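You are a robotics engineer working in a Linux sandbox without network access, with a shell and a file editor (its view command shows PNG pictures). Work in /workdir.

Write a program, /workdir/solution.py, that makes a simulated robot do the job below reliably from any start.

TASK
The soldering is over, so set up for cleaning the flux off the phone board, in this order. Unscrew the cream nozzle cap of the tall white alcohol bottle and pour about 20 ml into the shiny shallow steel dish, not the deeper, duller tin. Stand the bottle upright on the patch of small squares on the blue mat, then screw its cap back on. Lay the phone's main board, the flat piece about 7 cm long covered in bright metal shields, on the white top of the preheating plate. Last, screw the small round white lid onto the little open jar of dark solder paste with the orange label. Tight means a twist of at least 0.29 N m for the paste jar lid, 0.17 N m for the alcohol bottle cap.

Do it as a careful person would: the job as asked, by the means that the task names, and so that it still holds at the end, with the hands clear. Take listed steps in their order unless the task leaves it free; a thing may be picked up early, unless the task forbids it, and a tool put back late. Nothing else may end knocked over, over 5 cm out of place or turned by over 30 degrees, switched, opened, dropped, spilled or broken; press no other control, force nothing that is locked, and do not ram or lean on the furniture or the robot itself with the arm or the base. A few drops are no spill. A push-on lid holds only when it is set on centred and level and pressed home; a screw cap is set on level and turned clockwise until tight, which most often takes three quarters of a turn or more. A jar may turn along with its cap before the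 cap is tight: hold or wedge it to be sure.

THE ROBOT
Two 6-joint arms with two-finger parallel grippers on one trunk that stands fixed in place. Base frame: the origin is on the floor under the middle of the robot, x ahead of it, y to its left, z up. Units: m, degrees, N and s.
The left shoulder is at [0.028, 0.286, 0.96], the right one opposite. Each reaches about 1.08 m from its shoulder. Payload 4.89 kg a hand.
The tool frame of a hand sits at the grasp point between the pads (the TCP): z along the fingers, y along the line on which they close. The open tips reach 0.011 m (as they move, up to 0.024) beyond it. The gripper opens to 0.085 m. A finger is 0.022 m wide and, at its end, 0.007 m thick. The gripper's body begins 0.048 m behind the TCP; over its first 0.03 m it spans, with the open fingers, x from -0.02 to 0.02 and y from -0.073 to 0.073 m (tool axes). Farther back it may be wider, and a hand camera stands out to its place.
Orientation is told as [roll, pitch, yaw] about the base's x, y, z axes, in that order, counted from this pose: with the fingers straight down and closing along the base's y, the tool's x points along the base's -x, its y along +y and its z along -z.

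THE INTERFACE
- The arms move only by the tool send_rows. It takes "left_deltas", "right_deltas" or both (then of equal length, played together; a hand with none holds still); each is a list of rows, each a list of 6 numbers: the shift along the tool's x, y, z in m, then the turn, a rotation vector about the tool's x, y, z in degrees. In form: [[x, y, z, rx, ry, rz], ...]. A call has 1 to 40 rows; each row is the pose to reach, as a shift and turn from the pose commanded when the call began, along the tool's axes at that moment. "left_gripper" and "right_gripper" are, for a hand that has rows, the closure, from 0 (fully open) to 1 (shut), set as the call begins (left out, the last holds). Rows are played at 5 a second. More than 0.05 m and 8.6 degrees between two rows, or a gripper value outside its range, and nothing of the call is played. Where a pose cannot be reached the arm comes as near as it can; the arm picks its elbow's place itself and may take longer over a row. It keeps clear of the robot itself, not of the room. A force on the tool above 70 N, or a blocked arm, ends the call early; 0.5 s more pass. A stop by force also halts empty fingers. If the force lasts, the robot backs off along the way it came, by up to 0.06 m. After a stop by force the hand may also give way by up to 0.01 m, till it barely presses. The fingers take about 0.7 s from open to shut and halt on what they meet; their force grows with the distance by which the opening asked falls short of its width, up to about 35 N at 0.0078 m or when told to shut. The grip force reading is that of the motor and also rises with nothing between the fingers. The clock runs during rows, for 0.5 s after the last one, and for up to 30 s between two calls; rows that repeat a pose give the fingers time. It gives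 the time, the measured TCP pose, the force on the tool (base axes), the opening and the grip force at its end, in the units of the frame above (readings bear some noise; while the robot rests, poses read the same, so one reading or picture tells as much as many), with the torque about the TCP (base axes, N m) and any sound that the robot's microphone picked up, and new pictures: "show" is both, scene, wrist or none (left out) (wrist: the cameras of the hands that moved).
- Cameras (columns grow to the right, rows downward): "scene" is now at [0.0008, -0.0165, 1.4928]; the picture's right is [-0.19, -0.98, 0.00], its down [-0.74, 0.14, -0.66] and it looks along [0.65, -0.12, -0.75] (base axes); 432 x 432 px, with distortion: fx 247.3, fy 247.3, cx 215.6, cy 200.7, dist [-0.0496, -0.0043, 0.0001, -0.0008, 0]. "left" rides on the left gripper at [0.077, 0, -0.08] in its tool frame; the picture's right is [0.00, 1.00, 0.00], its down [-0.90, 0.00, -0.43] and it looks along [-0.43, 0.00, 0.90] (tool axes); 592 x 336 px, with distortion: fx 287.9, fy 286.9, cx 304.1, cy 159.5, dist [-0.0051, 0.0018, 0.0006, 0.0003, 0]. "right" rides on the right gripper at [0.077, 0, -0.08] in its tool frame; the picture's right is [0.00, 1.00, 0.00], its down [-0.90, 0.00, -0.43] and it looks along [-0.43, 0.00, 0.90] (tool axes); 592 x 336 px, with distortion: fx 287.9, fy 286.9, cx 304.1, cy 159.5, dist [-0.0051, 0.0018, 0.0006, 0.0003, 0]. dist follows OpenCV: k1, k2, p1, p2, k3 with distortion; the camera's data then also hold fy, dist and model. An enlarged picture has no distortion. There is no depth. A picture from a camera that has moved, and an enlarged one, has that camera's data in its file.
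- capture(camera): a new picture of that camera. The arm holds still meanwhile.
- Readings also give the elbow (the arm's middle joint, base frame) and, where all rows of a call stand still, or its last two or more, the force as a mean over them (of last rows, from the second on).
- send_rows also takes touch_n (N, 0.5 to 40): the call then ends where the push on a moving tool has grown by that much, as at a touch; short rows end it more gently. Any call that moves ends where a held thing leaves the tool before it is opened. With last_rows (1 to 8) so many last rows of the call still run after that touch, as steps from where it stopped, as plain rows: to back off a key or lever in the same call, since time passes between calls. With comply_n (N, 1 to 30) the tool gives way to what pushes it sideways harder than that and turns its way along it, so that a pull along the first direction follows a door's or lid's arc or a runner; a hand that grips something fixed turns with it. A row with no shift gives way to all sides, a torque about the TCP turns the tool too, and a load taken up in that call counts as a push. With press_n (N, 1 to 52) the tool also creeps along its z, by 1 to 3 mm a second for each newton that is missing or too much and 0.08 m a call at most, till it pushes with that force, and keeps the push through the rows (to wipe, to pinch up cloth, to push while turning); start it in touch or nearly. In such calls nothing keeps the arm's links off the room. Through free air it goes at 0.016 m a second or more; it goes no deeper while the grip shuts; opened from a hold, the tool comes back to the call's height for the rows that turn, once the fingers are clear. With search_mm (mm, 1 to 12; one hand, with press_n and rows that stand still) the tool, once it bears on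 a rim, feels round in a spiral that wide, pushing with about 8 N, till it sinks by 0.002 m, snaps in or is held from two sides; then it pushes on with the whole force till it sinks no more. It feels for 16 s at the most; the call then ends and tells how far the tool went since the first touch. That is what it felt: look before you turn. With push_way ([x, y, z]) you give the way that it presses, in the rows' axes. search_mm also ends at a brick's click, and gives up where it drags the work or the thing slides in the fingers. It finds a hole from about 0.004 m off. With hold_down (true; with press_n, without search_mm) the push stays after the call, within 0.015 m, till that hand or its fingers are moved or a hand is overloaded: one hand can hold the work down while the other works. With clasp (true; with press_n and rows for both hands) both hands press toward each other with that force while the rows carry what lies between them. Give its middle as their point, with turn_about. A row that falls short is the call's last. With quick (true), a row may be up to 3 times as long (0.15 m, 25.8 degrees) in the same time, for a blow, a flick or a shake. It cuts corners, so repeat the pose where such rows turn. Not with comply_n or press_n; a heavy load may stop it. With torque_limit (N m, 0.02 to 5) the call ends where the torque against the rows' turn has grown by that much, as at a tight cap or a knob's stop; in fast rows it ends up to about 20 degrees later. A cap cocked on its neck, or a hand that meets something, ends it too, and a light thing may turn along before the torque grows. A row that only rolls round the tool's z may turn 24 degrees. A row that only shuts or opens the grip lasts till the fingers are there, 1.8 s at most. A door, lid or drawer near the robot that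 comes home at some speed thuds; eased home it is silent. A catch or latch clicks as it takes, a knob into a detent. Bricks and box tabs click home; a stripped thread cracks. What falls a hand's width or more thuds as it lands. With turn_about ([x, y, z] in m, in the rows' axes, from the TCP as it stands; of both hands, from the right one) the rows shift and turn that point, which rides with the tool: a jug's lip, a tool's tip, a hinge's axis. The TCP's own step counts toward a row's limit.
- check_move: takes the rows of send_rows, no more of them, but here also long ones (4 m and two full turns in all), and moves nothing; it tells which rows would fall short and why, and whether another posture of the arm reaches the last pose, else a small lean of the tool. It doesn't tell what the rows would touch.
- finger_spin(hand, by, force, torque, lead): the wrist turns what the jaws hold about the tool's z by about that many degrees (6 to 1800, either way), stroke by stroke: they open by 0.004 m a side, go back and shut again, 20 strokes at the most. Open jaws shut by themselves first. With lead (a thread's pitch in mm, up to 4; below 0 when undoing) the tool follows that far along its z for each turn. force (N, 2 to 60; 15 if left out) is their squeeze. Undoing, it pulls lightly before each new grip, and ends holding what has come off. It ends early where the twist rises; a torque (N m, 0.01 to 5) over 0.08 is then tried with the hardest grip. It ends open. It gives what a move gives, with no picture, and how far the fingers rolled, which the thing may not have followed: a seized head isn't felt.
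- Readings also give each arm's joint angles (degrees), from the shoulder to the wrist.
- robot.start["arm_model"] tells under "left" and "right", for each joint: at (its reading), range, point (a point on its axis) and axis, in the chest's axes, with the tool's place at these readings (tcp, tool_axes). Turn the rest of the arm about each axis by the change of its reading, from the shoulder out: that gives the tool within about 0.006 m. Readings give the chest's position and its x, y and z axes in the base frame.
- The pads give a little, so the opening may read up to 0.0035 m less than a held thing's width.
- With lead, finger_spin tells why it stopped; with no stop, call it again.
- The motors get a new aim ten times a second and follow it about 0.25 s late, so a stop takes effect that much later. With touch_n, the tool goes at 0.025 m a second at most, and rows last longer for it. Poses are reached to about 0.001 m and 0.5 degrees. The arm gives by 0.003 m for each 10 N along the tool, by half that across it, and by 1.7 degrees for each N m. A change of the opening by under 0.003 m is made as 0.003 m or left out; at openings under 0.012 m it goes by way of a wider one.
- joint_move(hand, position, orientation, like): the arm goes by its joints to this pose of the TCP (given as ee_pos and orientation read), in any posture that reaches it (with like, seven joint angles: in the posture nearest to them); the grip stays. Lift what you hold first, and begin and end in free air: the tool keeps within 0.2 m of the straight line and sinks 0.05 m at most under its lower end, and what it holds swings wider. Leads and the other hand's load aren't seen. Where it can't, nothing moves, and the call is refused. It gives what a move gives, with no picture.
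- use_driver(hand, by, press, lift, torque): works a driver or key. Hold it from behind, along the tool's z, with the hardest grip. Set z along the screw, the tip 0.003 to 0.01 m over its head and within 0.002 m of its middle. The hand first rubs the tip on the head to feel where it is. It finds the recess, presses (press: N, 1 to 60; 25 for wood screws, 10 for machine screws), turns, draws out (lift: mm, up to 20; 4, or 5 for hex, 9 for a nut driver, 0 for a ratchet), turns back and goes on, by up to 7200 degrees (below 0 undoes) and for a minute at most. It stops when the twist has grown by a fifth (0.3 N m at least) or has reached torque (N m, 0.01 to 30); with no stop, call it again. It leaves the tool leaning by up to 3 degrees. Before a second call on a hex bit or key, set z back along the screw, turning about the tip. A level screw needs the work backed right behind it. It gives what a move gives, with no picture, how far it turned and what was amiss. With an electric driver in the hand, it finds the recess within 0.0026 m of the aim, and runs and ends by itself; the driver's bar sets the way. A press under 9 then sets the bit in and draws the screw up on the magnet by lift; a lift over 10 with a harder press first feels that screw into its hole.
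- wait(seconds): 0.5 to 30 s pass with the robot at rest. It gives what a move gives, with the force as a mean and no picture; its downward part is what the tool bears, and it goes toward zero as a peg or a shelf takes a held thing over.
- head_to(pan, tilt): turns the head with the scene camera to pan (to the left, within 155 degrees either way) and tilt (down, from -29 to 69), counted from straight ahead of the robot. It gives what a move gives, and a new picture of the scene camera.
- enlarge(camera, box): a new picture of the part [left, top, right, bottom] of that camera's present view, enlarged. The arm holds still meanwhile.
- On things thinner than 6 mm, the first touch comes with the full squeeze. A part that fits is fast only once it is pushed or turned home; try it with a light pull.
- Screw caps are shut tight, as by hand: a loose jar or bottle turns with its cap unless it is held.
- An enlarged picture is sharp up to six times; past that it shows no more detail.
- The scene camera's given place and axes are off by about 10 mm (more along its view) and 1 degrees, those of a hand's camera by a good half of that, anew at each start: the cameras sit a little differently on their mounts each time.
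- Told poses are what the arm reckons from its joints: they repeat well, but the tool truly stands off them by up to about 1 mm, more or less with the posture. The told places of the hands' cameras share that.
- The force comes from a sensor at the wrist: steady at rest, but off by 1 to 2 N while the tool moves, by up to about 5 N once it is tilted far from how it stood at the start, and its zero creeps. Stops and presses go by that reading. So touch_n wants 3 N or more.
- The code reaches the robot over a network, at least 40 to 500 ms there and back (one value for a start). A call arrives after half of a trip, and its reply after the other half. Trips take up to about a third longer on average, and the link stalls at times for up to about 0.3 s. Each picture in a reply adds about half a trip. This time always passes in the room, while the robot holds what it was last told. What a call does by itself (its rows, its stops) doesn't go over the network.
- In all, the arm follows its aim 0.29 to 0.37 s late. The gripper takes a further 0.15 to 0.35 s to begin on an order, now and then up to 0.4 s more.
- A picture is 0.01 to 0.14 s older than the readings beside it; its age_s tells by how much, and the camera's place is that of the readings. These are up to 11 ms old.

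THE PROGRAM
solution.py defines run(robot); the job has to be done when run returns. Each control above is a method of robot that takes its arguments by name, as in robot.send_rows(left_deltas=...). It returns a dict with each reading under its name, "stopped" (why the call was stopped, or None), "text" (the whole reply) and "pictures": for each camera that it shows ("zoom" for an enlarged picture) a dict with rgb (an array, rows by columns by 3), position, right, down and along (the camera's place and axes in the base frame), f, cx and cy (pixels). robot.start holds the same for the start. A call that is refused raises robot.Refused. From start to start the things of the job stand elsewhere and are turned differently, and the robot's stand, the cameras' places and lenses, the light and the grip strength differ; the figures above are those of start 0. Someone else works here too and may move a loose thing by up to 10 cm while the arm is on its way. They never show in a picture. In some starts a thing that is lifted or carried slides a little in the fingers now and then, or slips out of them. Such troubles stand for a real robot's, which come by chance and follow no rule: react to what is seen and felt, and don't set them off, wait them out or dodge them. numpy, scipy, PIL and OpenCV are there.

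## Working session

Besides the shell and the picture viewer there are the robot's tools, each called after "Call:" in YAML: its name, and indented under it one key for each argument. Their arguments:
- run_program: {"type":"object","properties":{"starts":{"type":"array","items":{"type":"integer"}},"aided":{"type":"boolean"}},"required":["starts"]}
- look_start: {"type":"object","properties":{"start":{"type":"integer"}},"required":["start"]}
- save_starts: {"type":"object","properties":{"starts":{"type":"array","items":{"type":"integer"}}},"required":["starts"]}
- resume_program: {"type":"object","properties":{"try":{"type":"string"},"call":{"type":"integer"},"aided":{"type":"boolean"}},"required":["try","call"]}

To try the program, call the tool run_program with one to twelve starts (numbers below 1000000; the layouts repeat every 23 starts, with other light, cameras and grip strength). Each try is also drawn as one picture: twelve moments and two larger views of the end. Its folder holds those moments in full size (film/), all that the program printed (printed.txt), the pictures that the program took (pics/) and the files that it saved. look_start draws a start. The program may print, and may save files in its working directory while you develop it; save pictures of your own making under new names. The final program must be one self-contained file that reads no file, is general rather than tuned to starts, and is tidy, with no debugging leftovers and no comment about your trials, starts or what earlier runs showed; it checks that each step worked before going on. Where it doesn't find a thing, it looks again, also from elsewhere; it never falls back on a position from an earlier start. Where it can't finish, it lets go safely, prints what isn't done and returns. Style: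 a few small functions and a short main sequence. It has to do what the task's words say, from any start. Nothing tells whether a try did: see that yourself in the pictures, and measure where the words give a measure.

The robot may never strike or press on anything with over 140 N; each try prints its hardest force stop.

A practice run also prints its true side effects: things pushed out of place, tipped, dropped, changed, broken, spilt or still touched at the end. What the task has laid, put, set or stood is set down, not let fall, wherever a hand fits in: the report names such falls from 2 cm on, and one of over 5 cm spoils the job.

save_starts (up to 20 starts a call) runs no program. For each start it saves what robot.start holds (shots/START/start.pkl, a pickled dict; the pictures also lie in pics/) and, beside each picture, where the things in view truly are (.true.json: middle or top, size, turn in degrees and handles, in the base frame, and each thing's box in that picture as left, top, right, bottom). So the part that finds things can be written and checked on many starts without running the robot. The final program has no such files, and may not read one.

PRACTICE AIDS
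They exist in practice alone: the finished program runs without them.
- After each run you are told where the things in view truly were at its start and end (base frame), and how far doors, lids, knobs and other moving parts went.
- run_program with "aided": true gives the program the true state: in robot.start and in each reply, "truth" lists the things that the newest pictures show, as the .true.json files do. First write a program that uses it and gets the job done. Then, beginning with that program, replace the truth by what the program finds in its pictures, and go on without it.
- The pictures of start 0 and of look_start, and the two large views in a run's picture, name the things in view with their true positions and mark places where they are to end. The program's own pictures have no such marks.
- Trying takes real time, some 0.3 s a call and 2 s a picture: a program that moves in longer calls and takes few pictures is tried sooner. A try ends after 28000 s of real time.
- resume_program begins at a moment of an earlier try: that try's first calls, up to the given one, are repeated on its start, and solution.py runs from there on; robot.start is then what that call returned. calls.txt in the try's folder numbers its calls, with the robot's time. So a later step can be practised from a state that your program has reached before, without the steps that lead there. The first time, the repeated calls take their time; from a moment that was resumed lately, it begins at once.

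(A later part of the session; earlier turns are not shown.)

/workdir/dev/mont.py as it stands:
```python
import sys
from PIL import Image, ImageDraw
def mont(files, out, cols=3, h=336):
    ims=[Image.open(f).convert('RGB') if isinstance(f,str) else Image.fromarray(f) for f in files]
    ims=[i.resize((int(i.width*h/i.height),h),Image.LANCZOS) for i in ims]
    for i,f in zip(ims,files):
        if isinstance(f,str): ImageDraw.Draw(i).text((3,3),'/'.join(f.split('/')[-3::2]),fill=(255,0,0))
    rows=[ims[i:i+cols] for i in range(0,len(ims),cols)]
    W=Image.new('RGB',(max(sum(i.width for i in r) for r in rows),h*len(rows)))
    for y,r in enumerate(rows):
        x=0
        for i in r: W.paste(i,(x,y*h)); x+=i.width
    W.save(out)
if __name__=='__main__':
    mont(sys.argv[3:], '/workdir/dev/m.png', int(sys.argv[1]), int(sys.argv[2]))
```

View /workdir/dev/m.png

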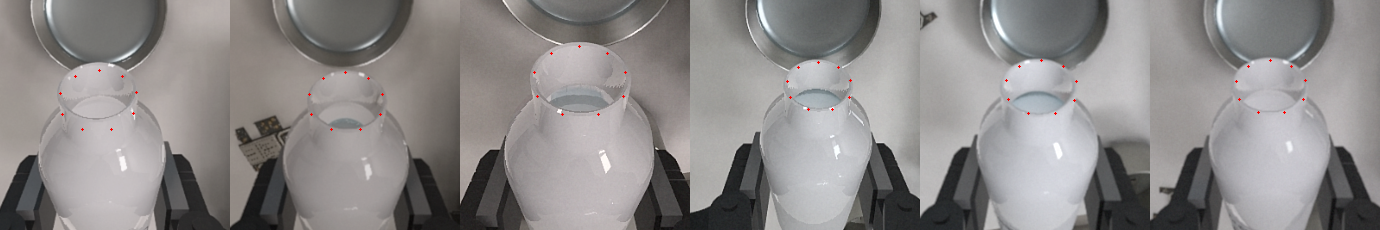

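```bash
cd /workdir/dev; wc -l sol.py; sed -n 1,420p sol.py
```

```text
808 sol.py
"""Sets a repair bench up for cleaning the flux off a phone board.

Units are metres and degrees, in the base frame. A hand's attitude is its bearing (the way its
camera side faces, and its fingers when they are not upright) and its dip (of the fingers below
level). Things are found by fitting their outlines to the pictures of the hand cameras.
"""
import itertools
from collections import namedtuple
from contextlib import suppress

import cv2
import numpy as np
from scipy.spatial.transform import Rotation

X, Y, Z = np.eye(3)
TABLE, MAT, PLATE = 0.750, 0.753, 0.829
CRUISE = 0.95
DOWN, SIDEWAYS = 90, 24
BOTTLE_WIDTH, CAP_WIDTH, BOARD_WIDTH, LID_WIDTH, JAR_WIDTH = 0.038, 0.0245, 0.0385, 0.0355, 0.033
MOUTH_HEIGHT = 0.106
CAP_TWIST, LID_TWIST = 0.17, 0.29
DOSE, ML_PER_METRE, ML_PER_DEGREE = 20, 3420, 3.5


class Trouble(Exception):
    """A step did not work."""


class Slipped(Trouble):
    """The fingers do not hold what they should."""


def check(condition, complaint):
    if not condition:
        raise Trouble(complaint)


def persist(step, *arguments):
    """Begins a step anew, a few times, where a thing gets away from the fingers."""
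    for _ in range(3):
        with suppress(Slipped):
            return step(*arguments)
    return step(*arguments)


# ---------------------------------------------------------------- geometry

def at(place, z):
    return np.array([place[0], place[1], z])


def apart(a, b):
    """The level distance between two places, or from the nearest of several places to one."""
    return np.linalg.norm((a - b)[..., :2], axis=-1).min()


def heading(bearing):
    angle = np.radians(bearing)
    return np.stack([np.cos(angle), np.sin(angle), 0 * angle], -1)


def bearing_of(way):
    return np.degrees(np.arctan2(way[1], way[0]))


def tool_axes(orientation):
    return Rotation.from_euler('xyz', orientation, degrees=True).as_matrix() * [-1, 1, -1]


def hand_axes(bearing, dip):
    return tool_axes([0, 90 - dip, bearing - 180])


# ---------------------------------------------------------------- seeing

CAMERA_PLACE = np.array([0.077, 0, -0.08])
CAMERA_AXES = np.array([[0, 1, 0], [-0.9026, 0, -0.4305], [-0.4305, 0, 0.9026]])
LIGHT, RED, BLUE = np.array([[1 / 3, 1 / 3, 1 / 3], [1, -1, 0], [0, -1, 1]])
ROUND = heading(np.arange(0, 360, 10))


class View:
    """A hand camera's picture, read at points of the room."""

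    def __init__(self, picture, tool, mount=np.zeros(6), white=200):
        self.picture, self.tool = picture, tool
        axes = tool[1] @ Rotation.from_rotvec(-mount[3:]).as_matrix()
        self.eye = tool[0] + axes @ (CAMERA_PLACE - mount[:3])
        self.axes = CAMERA_AXES @ axes.T
        self.rgb = cv2.GaussianBlur(np.float32(picture['rgb'] / white), (0, 0), 0.8)

    def pixel_size(self, point):
        return np.linalg.norm(point - self.eye) / self.picture['f']

    def pixels(self, points):
        lens = self.picture
        seen = (points - self.eye) @ self.axes.T
        x, y = (np.clip(seen[..., i] / np.maximum(seen[..., 2], 1e-3), -2, 2) for i in (0, 1))
        k1, k2, p1, p2, _ = lens.get('dist', np.zeros(5))
        r2 = x * x + y * y
        scale = 1 + r2 * (k1 + r2 * k2) + 2 * (p1 * y + p2 * x)
        return (lens['f'] * (x * scale + p2 * r2) + lens['cx'],
                lens.get('fy', lens['f']) * (y * scale + p1 * r2) + lens['cy'])

    def colour(self, points):
        u, v = (np.float32(a).reshape(-1, points.shape[-2]) for a in self.pixels(points))
        return cv2.remap(self.rgb, u, v, cv2.INTER_LINEAR, borderValue=[np.nan] * 3).reshape(points.shape)

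    def step(self, points, outward):
        """The colour inside an outline less the colour outside it."""
        return np.nan_to_num(self.colour(points - outward) - self.colour(points + outward))

    def shade(self, points):
        """Mean lightness, redness and blueness of each set of points."""
        rgb = self.colour(points).mean(1)
        light = rgb @ LIGHT
        return light, rgb @ RED / (light + 0.03), rgb @ BLUE / (light + 0.03)

    def ring(self, places, radius, top, bottom=None):
        """The outline of an upright cylinder, or a level circle, over each place."""
        centres = places[:, None, :3]
        far = ((centres - self.eye) * ROUND).sum(-1, keepdims=True) > -radius
        return centres + radius * ROUND + np.where(far, top, top if bottom is None else bottom) * Z


def soft(x, scale):
    return x / np.hypot(x, scale)


def ramp(x, zero, one):
    return np.nan_to_num(np.clip((x - zero) / (one - zero), 0, 1))


def polygon(lines, places, spacing):
    """Points and outward normals along lines of clockwise corners (mm), laid at each [x, y, z, turn]."""
    sides = [(np.array(a), np.subtract(b, a)) for corners in lines for a, b in zip(corners, corners[1:])]
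    marks = np.array([(a + t * d, [-d[1], d[0]] / np.hypot(*d)) for a, d in sides
                      for t in np.linspace(0, 1, int(np.hypot(*d) / spacing) + 2)[1:-1]])
    turned = marks @ np.stack([heading(places[:, 3]), heading(places[:, 3] + 90)], 1)[:, None]
    return places[:, None, :3] + turned[:, :, 0] / 1000, turned[:, :, 1]


def like_bottle(view, places, gap):
    """The cream collar of the nozzle cap."""
    edge = soft(-view.step(view.ring(places, 0.0122, 0.108, 0.095), gap * ROUND) @ BLUE, 0.04).mean(1)
    light, red, blue = view.shade(view.ring(places, 0.007, 0.106, 0.100))
    return edge * ramp(light, 0.3, 0.45) * ramp(-blue, 0.015, 0.04) * ramp(np.abs(red), 0.09, 0.05)


def like_mouth(view, places, gap):
    """The thin bright rim of the open bottle."""
    inner, rim, outer = (view.colour(view.ring(places, 0.009 + side * max(gap, 0.001), MOUTH_HEIGHT)) @ LIGHT
                         for side in (-1, 0, 1))
    return np.nan_to_num(soft(rim - inner, 0.05) + soft(rim - outer, 0.05)).mean(1) / 2


def like_dish(view, places, gap):
    """A wide, low rim round a steel-blue floor."""
    rim = view.ring(places, 0.0352, 0.028)
    across, along = (np.abs(view.step(rim, gap * way) @ LIGHT) for way in (ROUND, np.cross(Z, ROUND)))
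    _, red, blue = view.shade(view.ring(places, 0.014, 0.017))
    return soft(across - along, 0.08).mean(1) * ramp(-red, 0.005, 0.025) * ramp(blue - red, 0.3, 0.2)


def like_jar(view, places, gap):
    """Dark paste inside a white rim."""
    paste, rim = (view.colour(view.ring(places, r, 0.031)) for r in (0.0137 - gap, 0.0137 + min(gap, 0.001)))
    light, _, _ = view.shade(view.ring(places, 0.008, 0.031))
    return soft(np.nan_to_num(rim - paste) @ X, 0.25).mean(1) * ramp(light, 0.5, 0.3)


def like_lid(view, places, gap):
    """A white disc on the blue mat."""
    edge = soft(view.step(view.ring(places, 0.0177, 0.007, 0), gap * ROUND) @ RED, 0.15).mean(1)
    light, red, _ = view.shade(view.ring(places, 0.009, 0.0075))
    return edge * ramp(light, 0.5, 0.7) * ramp(np.abs(red), 0.15, 0.08)


def like_board(view, places, gap):
    """The dark parts of the board: its tabs and what lies between the shields."""
    points, outward = polygon([
        [(-17.8, -26), (-17.8, 0.8), (7, 0.8), (7, 11), (19.3, 10.8), (18.8, -6.3), (5, -6.3), (5, -24.5),
         (13.8, -26), (13.8, -31), (-14, -29.5)],
        [(7.3, 19.3), (7.3, 28.3), (19.3, 26.7), (18.8, 19.3), (7.3, 19.3)],
        [(-19.5, 25.3), (-19.5, 31), (-12.5, 31), (-12.5, 25)]], places, 4)
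    return soft(-view.step(points + 0.0015 * Z, gap * outward) @ Z, 0.2).mean(1)


def like_patch(view, places, gap):
    """The end of the blue mat that bears the patch of small squares."""
    points, outward = polygon([[(147, 60), (147, -60), (-143, -60), (-143, 60)]], places, 15)
    return soft(-view.step(points, gap * outward) @ RED, 0.1).mean(1)


def like_plate(view, places, gap):
    """The white top of the preheating plate."""
    points, outward = polygon([[(-58, -98), (-58, 98), (58, 98), (58, -98), (-58, -98)]], places, 15)
    light, _, _ = view.shade(view.ring(places, 0.045, 0))
    return soft(view.step(points, gap * outward) @ LIGHT, 0.05).mean(1) * ramp(light, 0.6, 0.8)


Kind = namedtuple('Kind', 'like level enough turns', defaults=[(0,)])
KINDS = {
    'patch': Kind(like_patch, MAT, 0.4),
    'lid': Kind(like_lid, MAT, 0.48),
    'jar': Kind(like_jar, MAT, 0.55),
    'bottle': Kind(like_bottle, TABLE, 0.5),
    'mouth': Kind(like_mouth, TABLE, 0.45),
    'dish': Kind(like_dish, TABLE, 0.5),
    'board': Kind(like_board, TABLE, 0.5, range(0, 360, 15)),
    'plate': Kind(like_plate, PLATE, 0.55),
}


def climb(score, guess, basis, steps):
    """Improves a guess on ever finer grids along the rows of basis."""
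    grid = np.array(list(itertools.product(range(-3, 4), repeat=len(basis)))) @ basis
    for step in steps:
        tries = guess + grid * step
        scores = score(tries, step)
        guess = tries[np.argmax(scores)]
    return guess, scores.max()


def search(kind, views, centre, span):
    """The [x, y, z, turn] within span of centre where the two best views agree most, and how well."""
    def score(places, step):
        parts = np.array_split(places, len(places) // 4000 + 1)
        each = [np.concatenate([kind.like(view, part, max(step, 0.0005, 1.2 * view.pixel_size(centre)))
                                for part in parts]) for view in views]
        return np.sort(each, 0)[-2:].mean(0)

    turning = len(kind.turns) > 1
    spacing = 0.004 if turning else min(0.004, span / 5)
    shifts = np.arange(-span, span, spacing)
    places = np.array(list(itertools.product(shifts, shifts, [0], kind.turns))) + np.r_[centre, 0]
    scores = score(places, 0.75 * spacing)
    basis = np.diag([1, 1, 0, 2000])[[0, 1, 3] if turning else [0, 1]]
    found = []
    for _ in range(4):
        guess = places[np.argmax(scores)]
        scores[np.linalg.norm((places - guess) * [1, 1, 0, 0.0003], axis=1) < 2.5 * spacing] = -1
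        found.append(climb(score, guess, basis, spacing * np.array([0.38, 0.18, 0.08, 0.03])))
    return max(found, key=lambda result: result[1])


def fit_mount(views):
    """How the camera sits on its mount (shift and turn), from the outline of the open fingers."""
    edges = [([10, 43.5, 9.3], [10, 48.5, 9.3], [0.8, 0, 0.6]), ([11, 49.3, 3], [11, 49.3, 7], Y),
             ([-4, 42.5, 11], [5, 42.5, 11], -Y), ([-10.5, 42.5, -12], [-10.5, 42.5, 3], -Y)]
    points = np.concatenate([np.linspace(a, b, 6) / 1000 for a, b, _ in edges])
    normals = np.repeat([normal for _, _, normal in edges], 6, axis=0)
    points, normals = (np.concatenate([a, a * [1, -1, 1]]) for a in (points, normals))
    tcp, axes = views[0].tool
    brightest = View(dict(views[0].picture, rgb=np.max([view.picture['rgb'] for view in views], 0)), (tcp, axes))

    def score(mounts, step):
        moved = points + mounts[:, None, :3] + np.cross(mounts[:, None, 3:], points)
        return soft(-brightest.step(tcp + moved @ axes.T, max(step, 0.0005) * normals @ axes.T) @ LIGHT, 0.2).mean(1)

    basis = np.array([[0.8, 0, 0.6, 0, 0, 0], [0, 1, 0, 0, 0, 0], [-1.2, 0, 1.6, 0, 0, 0], [0, 0, 0, -3, 0, 4]])
    return climb(score, np.zeros(6), basis, 0.004 * 0.7 ** np.arange(12))[0]


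def fit_white(views):
    """The colour in which a camera shows the white bench."""
    rgb = np.concatenate([view.picture['rgb'][::4, ::4].reshape(-1, 3) for view in views]) + 1.0
    grey = rgb[(rgb.max(1) < 245) & (rgb.max(1) < 1.25 * rgb.min(1))]
    white = grey[grey[:, 1] > np.percentile(grey[:, 1], 70)]
    return np.median(white[:, 1]) * np.median(white / white[:, 1:2], 0)


def liquid_level(view, dish):
    """The height up to which the alcohol tints the far wall of the dish."""
    heights = np.arange(0.005, 0.024, 0.0001)[:, None, None]
    wall = heading(bearing_of(dish - view.eye) + np.r_[-45:-10, 10:45])
    _, red, blue = view.shade(dish + wall * (0.0318 + 0.085 * heights) + heights * Z)
    fall = np.convolve(blue - red, np.repeat([-1, 0, 1], [12, 1, 12]), 'valid')
    return heights.ravel()[12 + np.argmax(fall)]


# ---------------------------------------------------------------- moving

class Link:
    """The robot, with its latest readings and the pose that each hand was last told."""

    def __init__(self, robot):
        self.robot, self.readings = robot, dict(robot.start)
        self.told = {hand: self.pose(hand) for hand in ('left', 'right')}

    def pose(self, hand):
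        return np.array(self.readings[f'{hand}_ee_pos']), tool_axes(self.readings[f'{hand}_orientation'])

    def arrived(self, hand):
        shift, turn = (np.linalg.norm(told - read) for told, read in zip(self.told[hand], self.pose(hand)))
        return shift < 0.006 and turn < 0.08

    def call(self, control, **arguments):
        reply = getattr(self.robot, control)(**arguments)
        self.readings.update(reply)
        return reply

    def play(self, hand, poses, **options):
        """Plays poses as rows; true if a touch or a search that was asked for ended them."""
        origin, axes = self.told[hand]
        rows = [np.r_[axes.T @ (place - origin), Rotation.from_matrix(axes.T @ turned).as_rotvec(degrees=True)].tolist()
                for place, turned in poses]
        stopped = self.call('send_rows', **{f'{hand}_deltas': rows}, **options)['stopped']
        if not stopped:
            self.told[hand] = poses[-1]
            if not self.arrived(hand):
                self.call('wait', seconds=1)
            check(self.arrived(hand), f'the {hand} arm fell short')
            return False
        # A stop leaves both hands wherever their loads have bent them to, so the idle one is sent back.
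        idle = 'left' if hand == 'right' else 'right'
        kept, self.told = self.told[idle], {hand: self.pose(hand), idle: self.pose(idle)}
        if 'left the tool' in stopped:
            raise Slipped(stopped)
        check('as much as was asked' in stopped or 'search_mm' in options, stopped)
        self.play(idle, [kept])
        return True


class Arm:
    """One arm with its gripper and camera."""

    def __init__(self, link, hand):
        self.link, self.hand = link, hand
        self.side = 1 if hand == 'left' else -1
        self.mount, self.white = np.zeros(6), 200

    def read(self, name):
        return np.array(self.link.readings[f'{self.hand}_{name}'])

    @property
    def place(self):
        return self.link.told[self.hand][0]

    @property
    def bearing(self):
        lowest = -25 if self.hand == 'left' else 5
        return (bearing_of(self.link.told[self.hand][1][:, 1]) + 90 - lowest) % 360 + lowest

    @property
    def dip(self):
        up, _, along = self.link.told[self.hand][1][2]
        return np.degrees(np.arctan2(-along, up))

    def side_bearing(self, place):
        """The bearing at which the arm reaches a place from the side with its wrist high and straight."""
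        way = place[:2] - [0.06, 0.42 * self.side]
        swing = np.degrees(np.arccos(min(1, 0.355 / np.hypot(*way))))
        if self.hand == 'left':
            return bearing_of(way) - swing + 360
        return max(bearing_of(way) + swing - 15, 180 - 200 * place[0])

    def follow(self, poses, **options):
        return self.link.play(self.hand, poses, **options)

    def move(self, place=None, bearing=None, dip=None, pace=0.04, swing=7, **options):
        """Goes straight, by at most pace and swing a row; what is left out stays as it is."""
        start = np.r_[self.place, self.bearing, self.dip]
        end = np.r_[self.place if place is None else place, self.bearing if bearing is None else bearing,
                    self.dip if dip is None else dip]
        rows = int(max(np.linalg.norm((end - start)[:3]) / pace, np.linalg.norm((end - start)[3:]) / swing)) + 1
        poses = [(pose[:3], hand_axes(*pose[3:])) for pose in np.linspace(start, end, rows + 1)[1:]]
        return any(self.follow(poses[first:first + 40], **options) for first in range(0, rows, 40))

    def lift_to(self, z, pace=0.02):
        if z > self.place[2] + 0.001:
            self.move(at(self.place, z), pace=pace)

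    def travel(self, place, bearing=None, dip=None, pace=0.04):
        """Goes up, across and down."""
        self.lift_to(place[2])
        self.move(at(place, self.place[2]), bearing, dip, pace)
        self.move(place, pace=0.025)

    def touch_down(self, expected):
        """Lowers the hand till it bears; gives how far above the expected height that is."""
        if not self.move(at(self.place, expected + 0.01), pace=0.005, touch_n=5):
            self.move(at(self.place, expected - 0.012), pace=0.001, touch_n=4)
        return self.place[2] - expected

    def feel_in(self):
        """Feels round with a held cap that bears on a rim till it sinks over it."""
        start = self.place
        self.follow([self.link.told[self.hand]] * 3, press_n=6, search_mm=5)
        if self.place[2] > start[2] - 0.002:
            self.move(start)

    def park(self):
        self.lift_to(CRUISE)
        self.move([0.52, 0.38 * self.side, 1.04], 180, DOWN)

    def grip(self, width):
        self.follow([self.link.told[self.hand]], **{f'{self.hand}_gripper': 1 - width / 0.085})

    def holds(self):
        return self.read('grip_width') > 0.005 and self.read('finger_force') > 1

    def check_hold(self, width):
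        if not self.holds() or abs(self.read('grip_width') - width) > 0.003:
            raise Slipped(f'the {self.hand} hand has no proper hold')

    def grasp(self, width, squeeze=0.012):
        self.grip(width - squeeze)
        self.check_hold(width)

    def look(self, box=None):
        """A view from the hand's camera, of an enlarged part if a box is given."""
        if box is None:
            picture = self.link.call('capture', camera=self.hand)['pictures'][self.hand]
        else:
            picture = self.link.call('enlarge', camera=self.hand, box=box)['pictures']['zoom']
        return View(picture, self.link.pose(self.hand), self.mount, self.white)

    def look_from(self, place, bearing=None, dip=None):
        self.move(place, bearing, dip)
```

```bash
cd /workdir/dev; sed -n 420,830p sol.py
```

```text
        self.move(place, bearing, dip)
        self.move()
        return self.look()


# ---------------------------------------------------------------- finding things

class Bench:
    """The two arms, and where each thing was last seen."""

    def __init__(self, robot):
        link = Link(robot)
        self.left, self.right = Arm(link, 'left'), Arm(link, 'right')
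        self.places, self.turns = {}, {}

    def ground(self, place):
        """The place set down on the mat or on the bare bench, whichever is under it."""
        x, y, _ = place - self.places['patch']
        return at(place, MAT if abs(x) < 0.145 and y > -0.06 else TABLE)

    def spot(self, name, views, centre, span, ease=1):
        """Notes the thing's place if the views show it near centre."""
        kind = KINDS[name]
        found, score = search(kind, views, centre, span)
        if score < ease * kind.enough:
            return False
        self.places[name], self.turns[name] = found[:3], found[3]
        return True

    def survey(self, arm, names):
        """Calibrates an arm's camera and finds the things on its half of the bench."""
        views = []
        stations = [(0.5, 0.2, 90), (0.52, 0.18, 70), (0.5, 0.02, 70), (0.52, 0, 90), (0.62, 0.04, 110), (0.64, 0.16, 110)]
        for bearing in (180, 140, 220):
            views += [arm.look_from([x, y * arm.side, 1.04], bearing, dip) for x, y, dip in stations]
            arm.mount, arm.white = fit_mount(views), fit_white(views)
            views = [View(view.picture, view.tool, arm.mount, arm.white) for view in views]
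            names = [name for name in names if not self.spot(
                name, views, np.array([0.8 if name == 'plate' else 0.55, 0.11 * arm.side, KINDS[name].level]), 0.2)]
            if not names:
                break
        arm.park()
        check(not names, f'not found: {", ".join(names)}')

    def find(self, arm, name):
        """Finds a thing again from where the hand is, else from several places higher up."""
        last, here = self.places[name], arm.place
        views = [arm.look()]
        if not (self.spot(name, views, last, 0.012) or self.spot(name, views, last, 0.13)):
            arm.lift_to(CRUISE)
            views = [arm.look_from(at(here, 1.02) + 0.06 * heading(way)) for way in range(0, 360, 90)]
            check(self.spot(name, views, last, 0.2), f'the {name} is not to be seen')
        self.places[name] = self.ground(self.places[name])
        return self.places[name]

    def approach(self, arm, name, bearing, dip, stations):
        """Brings the hand to a thing by stations (back, up), following it if it has been moved."""
        def station(back, up):
            return self.places[name] - back * heading(bearing()) + up * Z

        def arrives(back, up):
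            bumped = arm.move(station(back, up), bearing(), pace=0.01, touch_n=10)
            return not bumped and self.spot(name, [arm.look()], self.places[name], 0.008, ease=0.7)

        for _ in range(5):
            expected, first = self.places[name], station(*stations[0])
            if apart(np.linspace(arm.place, first), self.places['bottle']) < 0.085:
                arm.lift_to(0.92)
            arm.travel(first, bearing(), dip)
            if apart(self.find(arm, name), expected) > 0.015:
                continue
            if all(arrives(*stop) for stop in stations[1:]):
                arm.move(station(*stations[-1]), bearing())
                return self.places[name]
        raise Trouble(f'the hand could not get to the {name}')


# ---------------------------------------------------------------- threads

def unscrew(arm, width, middle):
    """Turns a cap off stroke by stroke, till a light pull lifts it."""
    for _ in range(10):
        arm.grasp(width)
        arm.move(arm.place + 0.0007 * Z, middle + 45, swing=6)
        seat = arm.place
        if not arm.move(seat + 0.008 * Z, pace=0.001, touch_n=4):
            arm.lift_to(CRUISE)
            return arm.check_hold(width)
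        arm.move(seat)
        arm.grip(width + 0.009)
        arm.move(bearing=middle - 45)
    raise Trouble('the cap does not come off')


def regrip(arm, width, bearing):
    arm.move(at(arm.place, arm.read('ee_pos')[2]))
    arm.grip(width + 0.009)
    arm.move(bearing=bearing)
    arm.grasp(width)


def screw(arm, width, first, last, twist, strokes):
    """Turns a cap down, in strokes from one bearing to another, up to a twist; gives the most that was felt."""
    slack, felt = arm.read('torque')[2], 0
    for stroke in range(strokes):
        if stroke:
            regrip(arm, width, first)
        while arm.bearing > last + 1 and felt < twist:
            step = 15 if felt < 0.08 else 5
            arm.move(at(arm.place, arm.read('ee_pos')[2] - 0.002), max(arm.bearing - step, last), swing=5)
            felt = max(felt, arm.read('torque')[2] - slack)
        if felt >= twist:
            break
    return felt


# ---------------------------------------------------------------- the job

def take_bottle(bench):
    right = bench.right
    right.grip(0.065)
    bench.approach(right, 'bottle', lambda: right.side_bearing(bench.places['bottle']), SIDEWAYS,
                   [(0.1, 0.17), (0.07, 0.09), (0.008, 0.056)])
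    right.grasp(BOTTLE_WIDTH)


def open_bottle(bench):
    left, right = bench.left, bench.right
    persist(take_bottle, bench)
    left.grip(CAP_WIDTH + 0.012)
    bottle = bench.approach(left, 'bottle', lambda: right.bearing - 45, DOWN, [(0, 0.22), (0, 0.165), (0, 0.12)])
    unscrew(left, CAP_WIDTH, right.bearing)
    left.move(at(bottle + 0.12 * heading(right.bearing), 0.97))
    check(bench.spot('mouth', [right.look()], bottle, 0.006), 'the bottle does not look open')
    bench.arm_offset = bottle - bench.places['mouth']


def bottle_foot(arm):
    """Where the held bottle's foot is from the grasp point, in tool axes: it may slide in the fingers."""
    arm.check_hold(BOTTLE_WIDTH)
    upright = hand_axes(0, SIDEWAYS)
    view = View(arm.look().picture, (np.zeros(3), upright), arm.mount, arm.white)
    fits = [search(KINDS['mouth'], [view], np.array([0.008, 0, -drop]), 0.012) for drop in np.arange(0.05, 0.09, 0.002)]
    foot, score = max(fits, key=lambda fit: fit[1])
    check(score > 0.3, 'the bottle does not sit right in the fingers')
    return upright.T @ foot[:3]


def pouring_pose(dish, foot, bearing, tilt):
    """The hand's pose that tips the bottle by tilt with its lip over the dish and its body clear of the rim."""
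    lip = foot + hand_axes(0, SIDEWAYS).T @ [0.009, 0, MOUTH_HEIGHT]
    rise = max(MOUTH_HEIGHT * np.cos(np.radians(tilt)), 0) + 0.0105 * np.sin(np.radians(tilt))
    axes = hand_axes(bearing, SIDEWAYS + tilt)
    return dish - 0.008 * heading(bearing) + (0.047 + rise) * Z - axes @ lip, axes


def tip_bottle(arm, dish, tilt, rest=0):
    now, foot = arm.dip - SIDEWAYS, bottle_foot(arm)
    poses = [pouring_pose(dish, foot, arm.bearing, step) for step in np.linspace(now, tilt, int(abs(tilt - now) / 6) + 3)]
    arm.follow(poses + poses[-1:] * rest)


def line_up(bench):
    """Brings the bottle over the dish and the left camera beside it; gives the dish and its box in that camera."""
    left, right = bench.left, bench.right
    for _ in range(4):
        dish = bench.places['dish']
        bearing = left.side_bearing(dish + 0.2 * Y)
        left.travel(at(dish - 0.21 * heading(bearing), 0.97), bearing, SIDEWAYS)
        bearing = right.side_bearing(dish)
        right.lift_to(TABLE + 0.1)
        right.travel(pouring_pose(dish, bottle_foot(right), bearing, 0)[0], bearing, pace=0.025)
        left.move(at(left.place, 0.835), pace=0.025)
        tip_bottle(right, dish, 40)
        seen = bench.find(left, 'dish')
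        if apart(seen, dish) < 0.02 and left.place[2] < 0.9:
            u, v = left.look().pixels(seen + 0.02 * Z + 0.045 * np.r_[ROUND + 0.25 * Z, ROUND])
            return dish, [int(u.min()), max(int(v.min()), 0), int(u.max()), int(v.max())]
        tip_bottle(right, dish, 0)
    raise Trouble('the bottle could not be brought over the dish')


def pour(bench):
    """Tips the bottle in ever smaller steps till the level in the dish has risen by the dose."""
    left, right = bench.left, bench.right
    first_level, poured = None, 0
    for _ in range(3):
        (dish, box), tilt = line_up(bench), 50
        while tilt < 112 and bench.spot('dish', [view := left.look(box)], bench.places['dish'], 0.008, ease=0.7):
            level = liquid_level(view, bench.places['dish'])
            first_level = first_level or level
            poured = (level - first_level) * ML_PER_METRE
            if poured > DOSE - 1.5:
                break
            tilt += np.clip((DOSE - poured) / ML_PER_DEGREE, 0.5, 3)
            tip_bottle(right, dish, tilt, rest=12)
        tip_bottle(right, dish, 0)
        liquid_level(left.look(box), bench.places['dish'])  # DEBUG
        if poured > DOSE - 1.5 or tilt >= 112:
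            break
    check(poured > 0.8 * DOSE, f'only about {poured:.0f} ml went into the dish')


def stand_bottle(bench):
    """Stands the bottle where the patch leaves the hands most room, and holds it there."""
    left, right = bench.left, bench.right
    patch = bench.places['patch']
    left.lift_to(CRUISE)
    for _ in range(3):
        left.look_from(at(patch + 0.05 * Y, 0.98), 90, DOWN)
        others = np.array([bench.find(left, 'jar'), bench.find(left, 'lid'), bench.places['board']])
        left.park()
        spots = [patch + [x, -0.018, 0] for x in np.linspace(-0.058, 0.058, 21)]
        spot = max(spots, key=lambda s: min(0.11, apart(others, s)) - 0.05 * apart(s, patch))
        bearing = right.side_bearing(spot)
        axes = hand_axes(bearing, SIDEWAYS)
        right.travel(spot + 0.045 * Z - axes @ bottle_foot(right), bearing, pace=0.025)
        if abs(right.touch_down((spot - axes @ bottle_foot(right))[2])) < 0.006:
            right.grip(BOTTLE_WIDTH + 0.008)
            right.move(spot - 0.008 * heading(bearing) + 0.056 * Z, pace=0.008)
            right.grasp(BOTTLE_WIDTH)
            return check(bench.spot('mouth', [right.look()], spot, 0.01), 'the bottle does not look upright')
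        right.lift_to(MAT + 0.1)
    raise Trouble('there is no room on the patch')


def cap_bottle(bench):
    left, right = bench.left, bench.right
    bottle = bench.places['bottle'] = bench.places['mouth'] + bench.arm_offset
    left.travel(bottle + 0.15 * Z, right.bearing + 45, DOWN)
    left.check_hold(CAP_WIDTH)
    left.look(), right.look()  # DEBUG
    left.touch_down(bottle[2] + 0.124)
    left.feel_in()
    check(abs(left.place[2] - bottle[2] - 0.12) < 0.008, 'the cap does not go over the neck')
    twist = screw(left, CAP_WIDTH, right.bearing + 45, right.bearing - 45, 1.6 * CAP_TWIST, 7)
    check(twist > 1.15 * CAP_TWIST, 'the cap does not get tight')
    left.grip(0.04)
    left.park()
    right.grip(0.065)
    right.move(right.place - 0.07 * heading(right.bearing) + 0.035 * Z, pace=0.015)
    check(bench.spot('bottle', [right.look()], bottle, 0.008), 'the bottle does not stand with its cap on')
    right.lift_to(CRUISE)


def free_lane(bench):
    """Where the board can be slid sideways to, and on to the front edge from, well clear of the dish."""
    board, patch = bench.places['board'], bench.places['patch']

    def merit(corner):
        way = np.r_[np.linspace(board, corner), np.linspace(corner, corner - 0.3 * X)]
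        return min(apart(way, bench.places['dish']), 0.08) - 0.01 * apart(corner, board)

    return max((np.array([board[0], patch[1] - y, TABLE]) for y in np.arange(0.12, 0.34, 0.005)), key=merit)


def feel_edge(bench):
    """How far ahead the front edge of the bench is, felt with the fingers."""
    right = bench.right
    right.grip(0.048)
    right.travel(np.array([bench.places['patch'][0] - 0.18, free_lane(bench)[1], TABLE + 0.012]), 180, DOWN)
    check(right.move(right.place + 0.035 * X, pace=0.002, touch_n=4), 'the edge of the bench is not to be felt')
    edge = right.place[0] + 0.011
    right.move(right.place - 0.01 * X)
    return edge


def slide_board(bench, edge):
    """Slides the board, too thin to be lifted off the bench, till its wide end stands out over the edge."""
    right = bench.right
    for _ in range(7):
        right.grip(0.048)
        board = bench.approach(right, 'board', lambda: (bench.turns['board'] - 60) % 180 + 150, DOWN,
                               [(0, 0.11), (0, 0.06), (0, 0.032)])
        bearing = right.bearing + (240 - bench.turns['board']) % 360 - 150
        if abs(board[0] - edge - 0.013) < 0.003 and abs(bearing - right.bearing) < 6:
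            return board
        corner = free_lane(bench)
        if abs(right.touch_down(board[2] + 0.021)) < 0.004:
            with suppress(Slipped):
                right.move(right.place + 0.001 * Z)
                right.grip(BOARD_WIDTH - 0.001)
                right.move(bearing=min(bearing, 335), swing=5)
                for goal in [corner, [edge + 0.013, corner[1]]] * int(bearing < 335):
                    right.move(at(goal, right.place[2]), pace=0.008)
            bench.places['board'] = at(right.place, TABLE)
    raise Trouble('the board does not slide to the edge')


def carry_board(bench, edge):
    """Takes the board by the end that stands out over the edge and lays it on the plate."""
    right, plate = bench.right, bench.places['plate']
    board = slide_board(bench, edge)
    right.travel(np.array([edge - 0.0135, board[1], TABLE + 0.014]), 180)
    right.grasp(BOARD_WIDTH, squeeze=0.006)
    right.lift_to(TABLE + 0.033, pace=0.007)
    right.move(right.place + [0.02, 0, 0.025], pace=0.015)
    right.check_hold(BOARD_WIDTH)
    right.look()  # DEBUG
    right.travel(plate + [-0.027, 0, 0.05], dip=82, pace=0.03)
    right.check_hold(BOARD_WIDTH)
    right.look()  # DEBUG
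    right.touch_down(plate[2] + 0.024)


def lay_board(bench):
    right, plate = bench.right, bench.places['plate']
    edge = feel_edge(bench)
    for _ in range(4):
        with suppress(Slipped):
            carry_board(bench, edge)
        right.grip(0.055)
        right.lift_to(CRUISE)
        if bench.spot('board', [right.look_from(at(plate, CRUISE), 180, DOWN)], plate, 0.025):
            return right.park()
    raise Trouble('the board is not on the plate')


def start_lid(bench):
    """Sets the lid on the jar, turns it till its thread holds and lifts the jar by it."""
    left = bench.left

    def away(name):
        return np.clip((bearing_of(bench.places[name] - bench.places['bottle']) + 30) % 360 - 30, 30, 270)

    left.grip(0.048)
    bench.approach(left, 'lid', lambda: away('lid'), DOWN, [(0, 0.19), (0, 0.07), (0, 0.0242)])
    left.grasp(LID_WIDTH, squeeze=0.003)
    for miss in (0, 0, 0.002, -0.002, 0.004, -0.004):
        jar = bench.approach(left, 'jar', lambda: away('jar') + 22, DOWN, [(0.035, 0.072), (0.02, 0.07)])
        left.check_hold(LID_WIDTH)
        left.move(at(jar + miss * heading(left.bearing), left.place[2]), pace=0.01)
        if abs(left.touch_down(jar[2] + 0.051)) < 0.006:
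            left.grasp(LID_WIDTH)
            screw(left, LID_WIDTH, left.bearing, left.bearing - 45, LID_TWIST, 4)
            left.lift_to(jar[2] + 0.09, pace=0.008)
            if not bench.spot('jar', [left.look_from(left.place - 0.02 * heading(left.bearing))], jar, 0.012):
                return
    raise Trouble('the lid does not take on the jar')


def tighten_lid(bench, place):
    """Holds the jar, which hangs from its lid at place, and turns the lid tight."""
    left, right = bench.left, bench.right
    bearing = right.side_bearing(place)
    left.move(bearing=bearing + 40)
    right.grip(0.055)
    right.travel(at(place - 0.08 * heading(bearing), 0.825), bearing, 22)
    right.look()  # DEBUG
    right.move(place - 0.011 * heading(bearing) - 0.043 * Z, pace=0.012)
    right.grasp(JAR_WIDTH)
    twist = screw(left, LID_WIDTH, bearing + 40, bearing - 40, 1.4 * LID_TWIST, 7)
    check(twist > 1.15 * LID_TWIST, 'the lid does not get tight')
    regrip(left, LID_WIDTH, bearing + 40)
    right.grip(0.055)
    right.move(at(place - 0.08 * heading(bearing), 0.83), pace=0.015)
    right.look()  # DEBUG
    right.park()


def close_jar(bench):
    left = bench.left
    persist(start_lid, bench)
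    jar, turn = bench.places['jar'], left.bearing
    across = heading(bench.right.side_bearing(jar) + 90)
    gap = (jar - bench.places['bottle']) @ across
    left.move(at(jar + across * np.sign(gap) * max(0.11 - abs(gap), 0), left.place[2]), pace=0.02)
    tighten_lid(bench, left.place)
    left.move(bearing=turn)
    left.move(at(jar, left.place[2]), pace=0.02)
    check(abs(left.touch_down(jar[2] + 0.05)) < 0.008, 'the jar does not come down on the mat')
    left.grip(0.05)
    check(bench.spot('lid', [left.look_from(left.place + 0.06 * Z)], jar + 0.026 * Z, 0.01, ease=0.55),
          'the jar does not stand with its lid on')
    left.park()


def look_round(bench):
    bench.left.park()
    bench.right.park()
    bench.survey(bench.left, ['patch', 'lid', 'jar'])
    bench.survey(bench.right, ['bottle', 'dish', 'board', 'plate'])


def run(robot):
    bench = Bench(robot)
    steps = [look_round, open_bottle, pour, stand_bottle, cap_bottle, lay_board, close_jar]
    for step in steps:
        step(bench)
```

```bash
cd /workdir/dev; cat harness.py; cat mk.sh; cat ed.py; cat L.py; ls
```

```text
# ======== development harness (not part of the solution)
import pickle as _pk, sys as _sys, time as _time, traceback as _tb
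_run, _search, _level, _mount, _white = run, search, liquid_level, fit_mount, fit_white
_LOG = []
def _where():
    f, names = _sys._getframe(2), []
    while f:
        if f.f_globals is globals() and not f.f_code.co_name.startswith(('_', '<')) and f.f_code.co_name not in ('call', 'run', 'follow'): names.append(f'{f.f_code.co_name}:{f.f_lineno}')
        f = f.f_back
    return names[::-1]
class _Proxy:
    n = 0
    def __init__(s, robot): s.r = robot; s.start = robot.start; s.Refused = robot.Refused
    def __getattr__(s, name):
        def _call(**k):
            rep = getattr(s.r, name)(**k); _Proxy.n += 1
            for p in (rep.get('pictures') or {}).values(): p['n'] = _Proxy.n
            _LOG.append(dict(kind='call', n=_Proxy.n, name=name, where=_where(), args={a: (v[-1], len(v)) if a.endswith('deltas') else v for a, v in k.items()},
                             extra=[l for l in rep['text'].split('\n') if not l.startswith(('left_', 'right_', 'chest', 'head', 't:', 'truth'))],
                             **{a: v for a, v in rep.items() if a not in ('pictures', 'text')}))
            return rep
        return _call
def search(kind, views, centre, span):
    t = _time.process_time(); found, score = _search(kind, views, centre, span)
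    _LOG.append(dict(kind='search', n=_Proxy.n, name=kind.like.__name__[5:], where=_where(), views=[(v.picture.get('n'), v.tool) for v in views], centre=centre, span=span, found=found, score=score, cpu=_time.process_time() - t))
    return found, score
def _logged(kind, f):
    def _g(*a):
        v = f(*a); _LOG.append(dict(kind=kind, n=_Proxy.n, value=v)); return v
    return _g
liquid_level, fit_mount, fit_white = _logged('level', _level), _logged('mount', _mount), _logged('white', _white)
def run(robot):
    try: _run(_Proxy(robot))
    except Exception as e:
        print('EXC', repr(e)[:150], [f'{f.name}:{f.lineno}' for f in _tb.extract_tb(e.__traceback__)][2:])
        _LOG.append(dict(kind='exc', n=_Proxy.n, value=_tb.format_exc()))
    _pk.dump(_LOG, open('log.pkl', 'wb'))
#!/bin/bash
cd /workdir/dev; cat sol.py harness.py "$@" > /workdir/solution.py; python -c "import sys; sys.path.insert(0,'/workdir'); import solution"
def sub(*pairs, f='/workdir/dev/sol.py'):
    s=open(f).read()
    for a,b in zip(pairs[::2],pairs[1::2]):
        assert s.count(a)==1,(s.count(a),a); s=s.replace(a,b)
    open(f,'w').write(s)
def between(a,b,new,f='/workdir/dev/sol.py'):
    s=open(f).read(); assert s.count(a)==1,(s.count(a),a); i=s.index(a); j=s.index(b,i+1) if b else len(s); open(f,'w').write(s[:i]+new+s[j:])
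import pickle, glob, re, sys, numpy as np, json, cv2
from PIL import Image
from mont import mont
import sol
from sol import *
np.set_printoptions(precision=1, suppress=True, linewidth=220)
NAME=dict(patch='mat screw grid',lid='paste jar lid',jar='solder paste jar',bottle='alcohol bottle',mouth='alcohol bottle',dish='steel dipping dish',board='phone main board',plate='preheating plate top',cap='alcohol bottle cap')
class Run:
    def __init__(s,d):
        s.d=d.rstrip('/'); s.id=s.d.split('/')[-1]; s.L=pickle.load(open(s.d+'/log.pkl','rb')); s.calls={e['n']:e for e in s.L if e['kind']=='call'}
        T={}; R={}
        for e in s.L:
            if e['kind']=='call':
                e['fresh']={t['name']:t for t in e.get('truth') or []}; T={**T,**e['fresh']}; R={**R,**{k:v for k,v in e.items() if k.startswith(('left_','right_')) or k=='t'}}
            e['T']=T; e['R']=R
        s.cal={}
        for e in s.L:
            if e['kind']=='mount': h=s.calls[e['n']]['args'].get('camera'); m=e['value']
            if e['kind']=='white': s.cal[h]=m,e['value']
    def pic(s,n):
        f=sorted(glob.glob(f'{s.d}/pics/*.png'),key=lambda f:int(f.split('/')[-1].split('_')[0]))[3+[k for k,e in s.calls.items() if e['name'] in('capture','enlarge')].index(n)]; p=json.load(open(f[:-4]+'.json')); p['rgb']=np.array(Image.open(f).convert('RGB')); p['file']=f; return p
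    def pose(s,n,h): R=s.calls[n]['R']; return np.array(R[h+'_ee_pos']),tool_axes(R[h+'_orientation'])
    def view(s,n): h=s.calls[n]['args']['camera']; return View(s.pic(n),s.pose(n,h),*s.cal[h])
    def of(s,kind,where='',name=None): return [e for e in s.L if e['kind']==kind and where in ' '.join(e.get('where',[])) and name in (None,e.get('name'))]
def tc(e,n):
    t=e['T'].get(NAME.get(n,n)); return np.full(3,np.nan) if t is None else np.array(t.get('centre',t.get('top')))
def runs(*pats): return [Run(d) for p in pats for d in sorted(glob.glob(f'/workdir/runs/{p}' if 'start' in p else f'/workdir/runs/{p}_*'),key=lambda d:(d.split('_')[0],int(d.split('start')[1]))) if glob.glob(d+'/log.pkl')]
def over(v,*P,k=2,box=None,g=.8):
    im=cv2.resize(np.uint8((v.picture['rgb']/255.)**g*255),None,fx=k,fy=k,interpolation=cv2.INTER_CUBIC)
    for Q,c in zip(P,[(255,0,0),(0,255,0),(255,255,0)]):
        for u,w in zip(*v.pixels(Q.reshape(-1,3))): cv2.circle(im,(int(u*k+k/2),int(w*k+k/2)),1,c,-1)
    return im if box is None else im[box[1]*k:box[3]*k,box[0]*k:box[2]*k]
def line(e):
    if e['kind']=='search': return f"{e['n']} ? {e['name']} span {e['span']} err {(e['found'][:2]-tc(e,e['name'])[:2])*1000} turn {e['found'][3]:.0f} score {e['score']:.2f} cpu {e['cpu']:.1f}"
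    if e['kind']!='call': return f"{e['n']} {e['kind']} {e['value']*1000 if e['kind'] in('mount','level') else e['value']}"
    a=e['args']; h='left' if 'left_deltas' in a else 'right' if 'right_deltas' in a else a.get('camera',a.get('hand','left')); R=e['R']
    o={k:round(v,2) for k,v in a.items() if isinstance(v,(int,float))}
    return f"{e['n']} t{R['t']:.0f} {e['where'][0]} {e['where'][-1].split(':')[0]} {h[0]} {np.array(R[h+'_ee_pos'])*1000} {np.array(R[h+'_orientation'])} F{np.array(R[h+'_force'])} Tz {R[h+'_torque'][2]} w{R[h+'_grip_width']*1000:.1f}/{R[h+'_finger_force']} {o or ''} {(e.get('stopped') or '')[:22]}"
def short(t):
    for a,b in [('touch_n','tn'),('_gripper',''),('stopped in row','STOP'),(' play',''),("'",''),('[ ','['),(' ]',']')]: t=t.replace(a,b)
    return re.sub(' +',' ',t)
if __name__=='__main__':
    for r in runs(sys.argv[1]):
        print(r.id)
        if sys.argv[2]=='s':
            for e in r.L:
                if e['kind'] not in('call','exc'): print(line(e))
        else:
            a,b=map(int,sys.argv[2:4])
            if a<0: a,b=len(r.calls)+a,9999
            for e in r.L:
                if a<=e['n']<=b and e['kind']!='exc':
                    print(short(line(e)))
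                    for n in sys.argv[4:]:
                        t=e.get('fresh',{}).get(NAME[n])
                        if t and e['name']!='send_rows': print('      ',n,np.array(t['centre'])*1000,t.get('yaw'),t.get('tilt'))
L.py
bd.pkl
bd.py
d1.py
d2.py
d3.py
data.py
det.py
ed.py
ft.pkl
ft.py
harness.py
kin.py
lg.py
m.png
m2.png
mk.sh
mont.py
p1.py
p10.py
p2.py
p3.py
p4.py
p5.py
p6.py
p7.py
p8.py
p9.py
plib.py
see.py
sl.py
sol.py
t1.py
t2.py
t3.py
t4.py
t5.py
t6.py
truth.py
vis.py
x1.py
x2.py
x3.py
x4.py
x5.py
```

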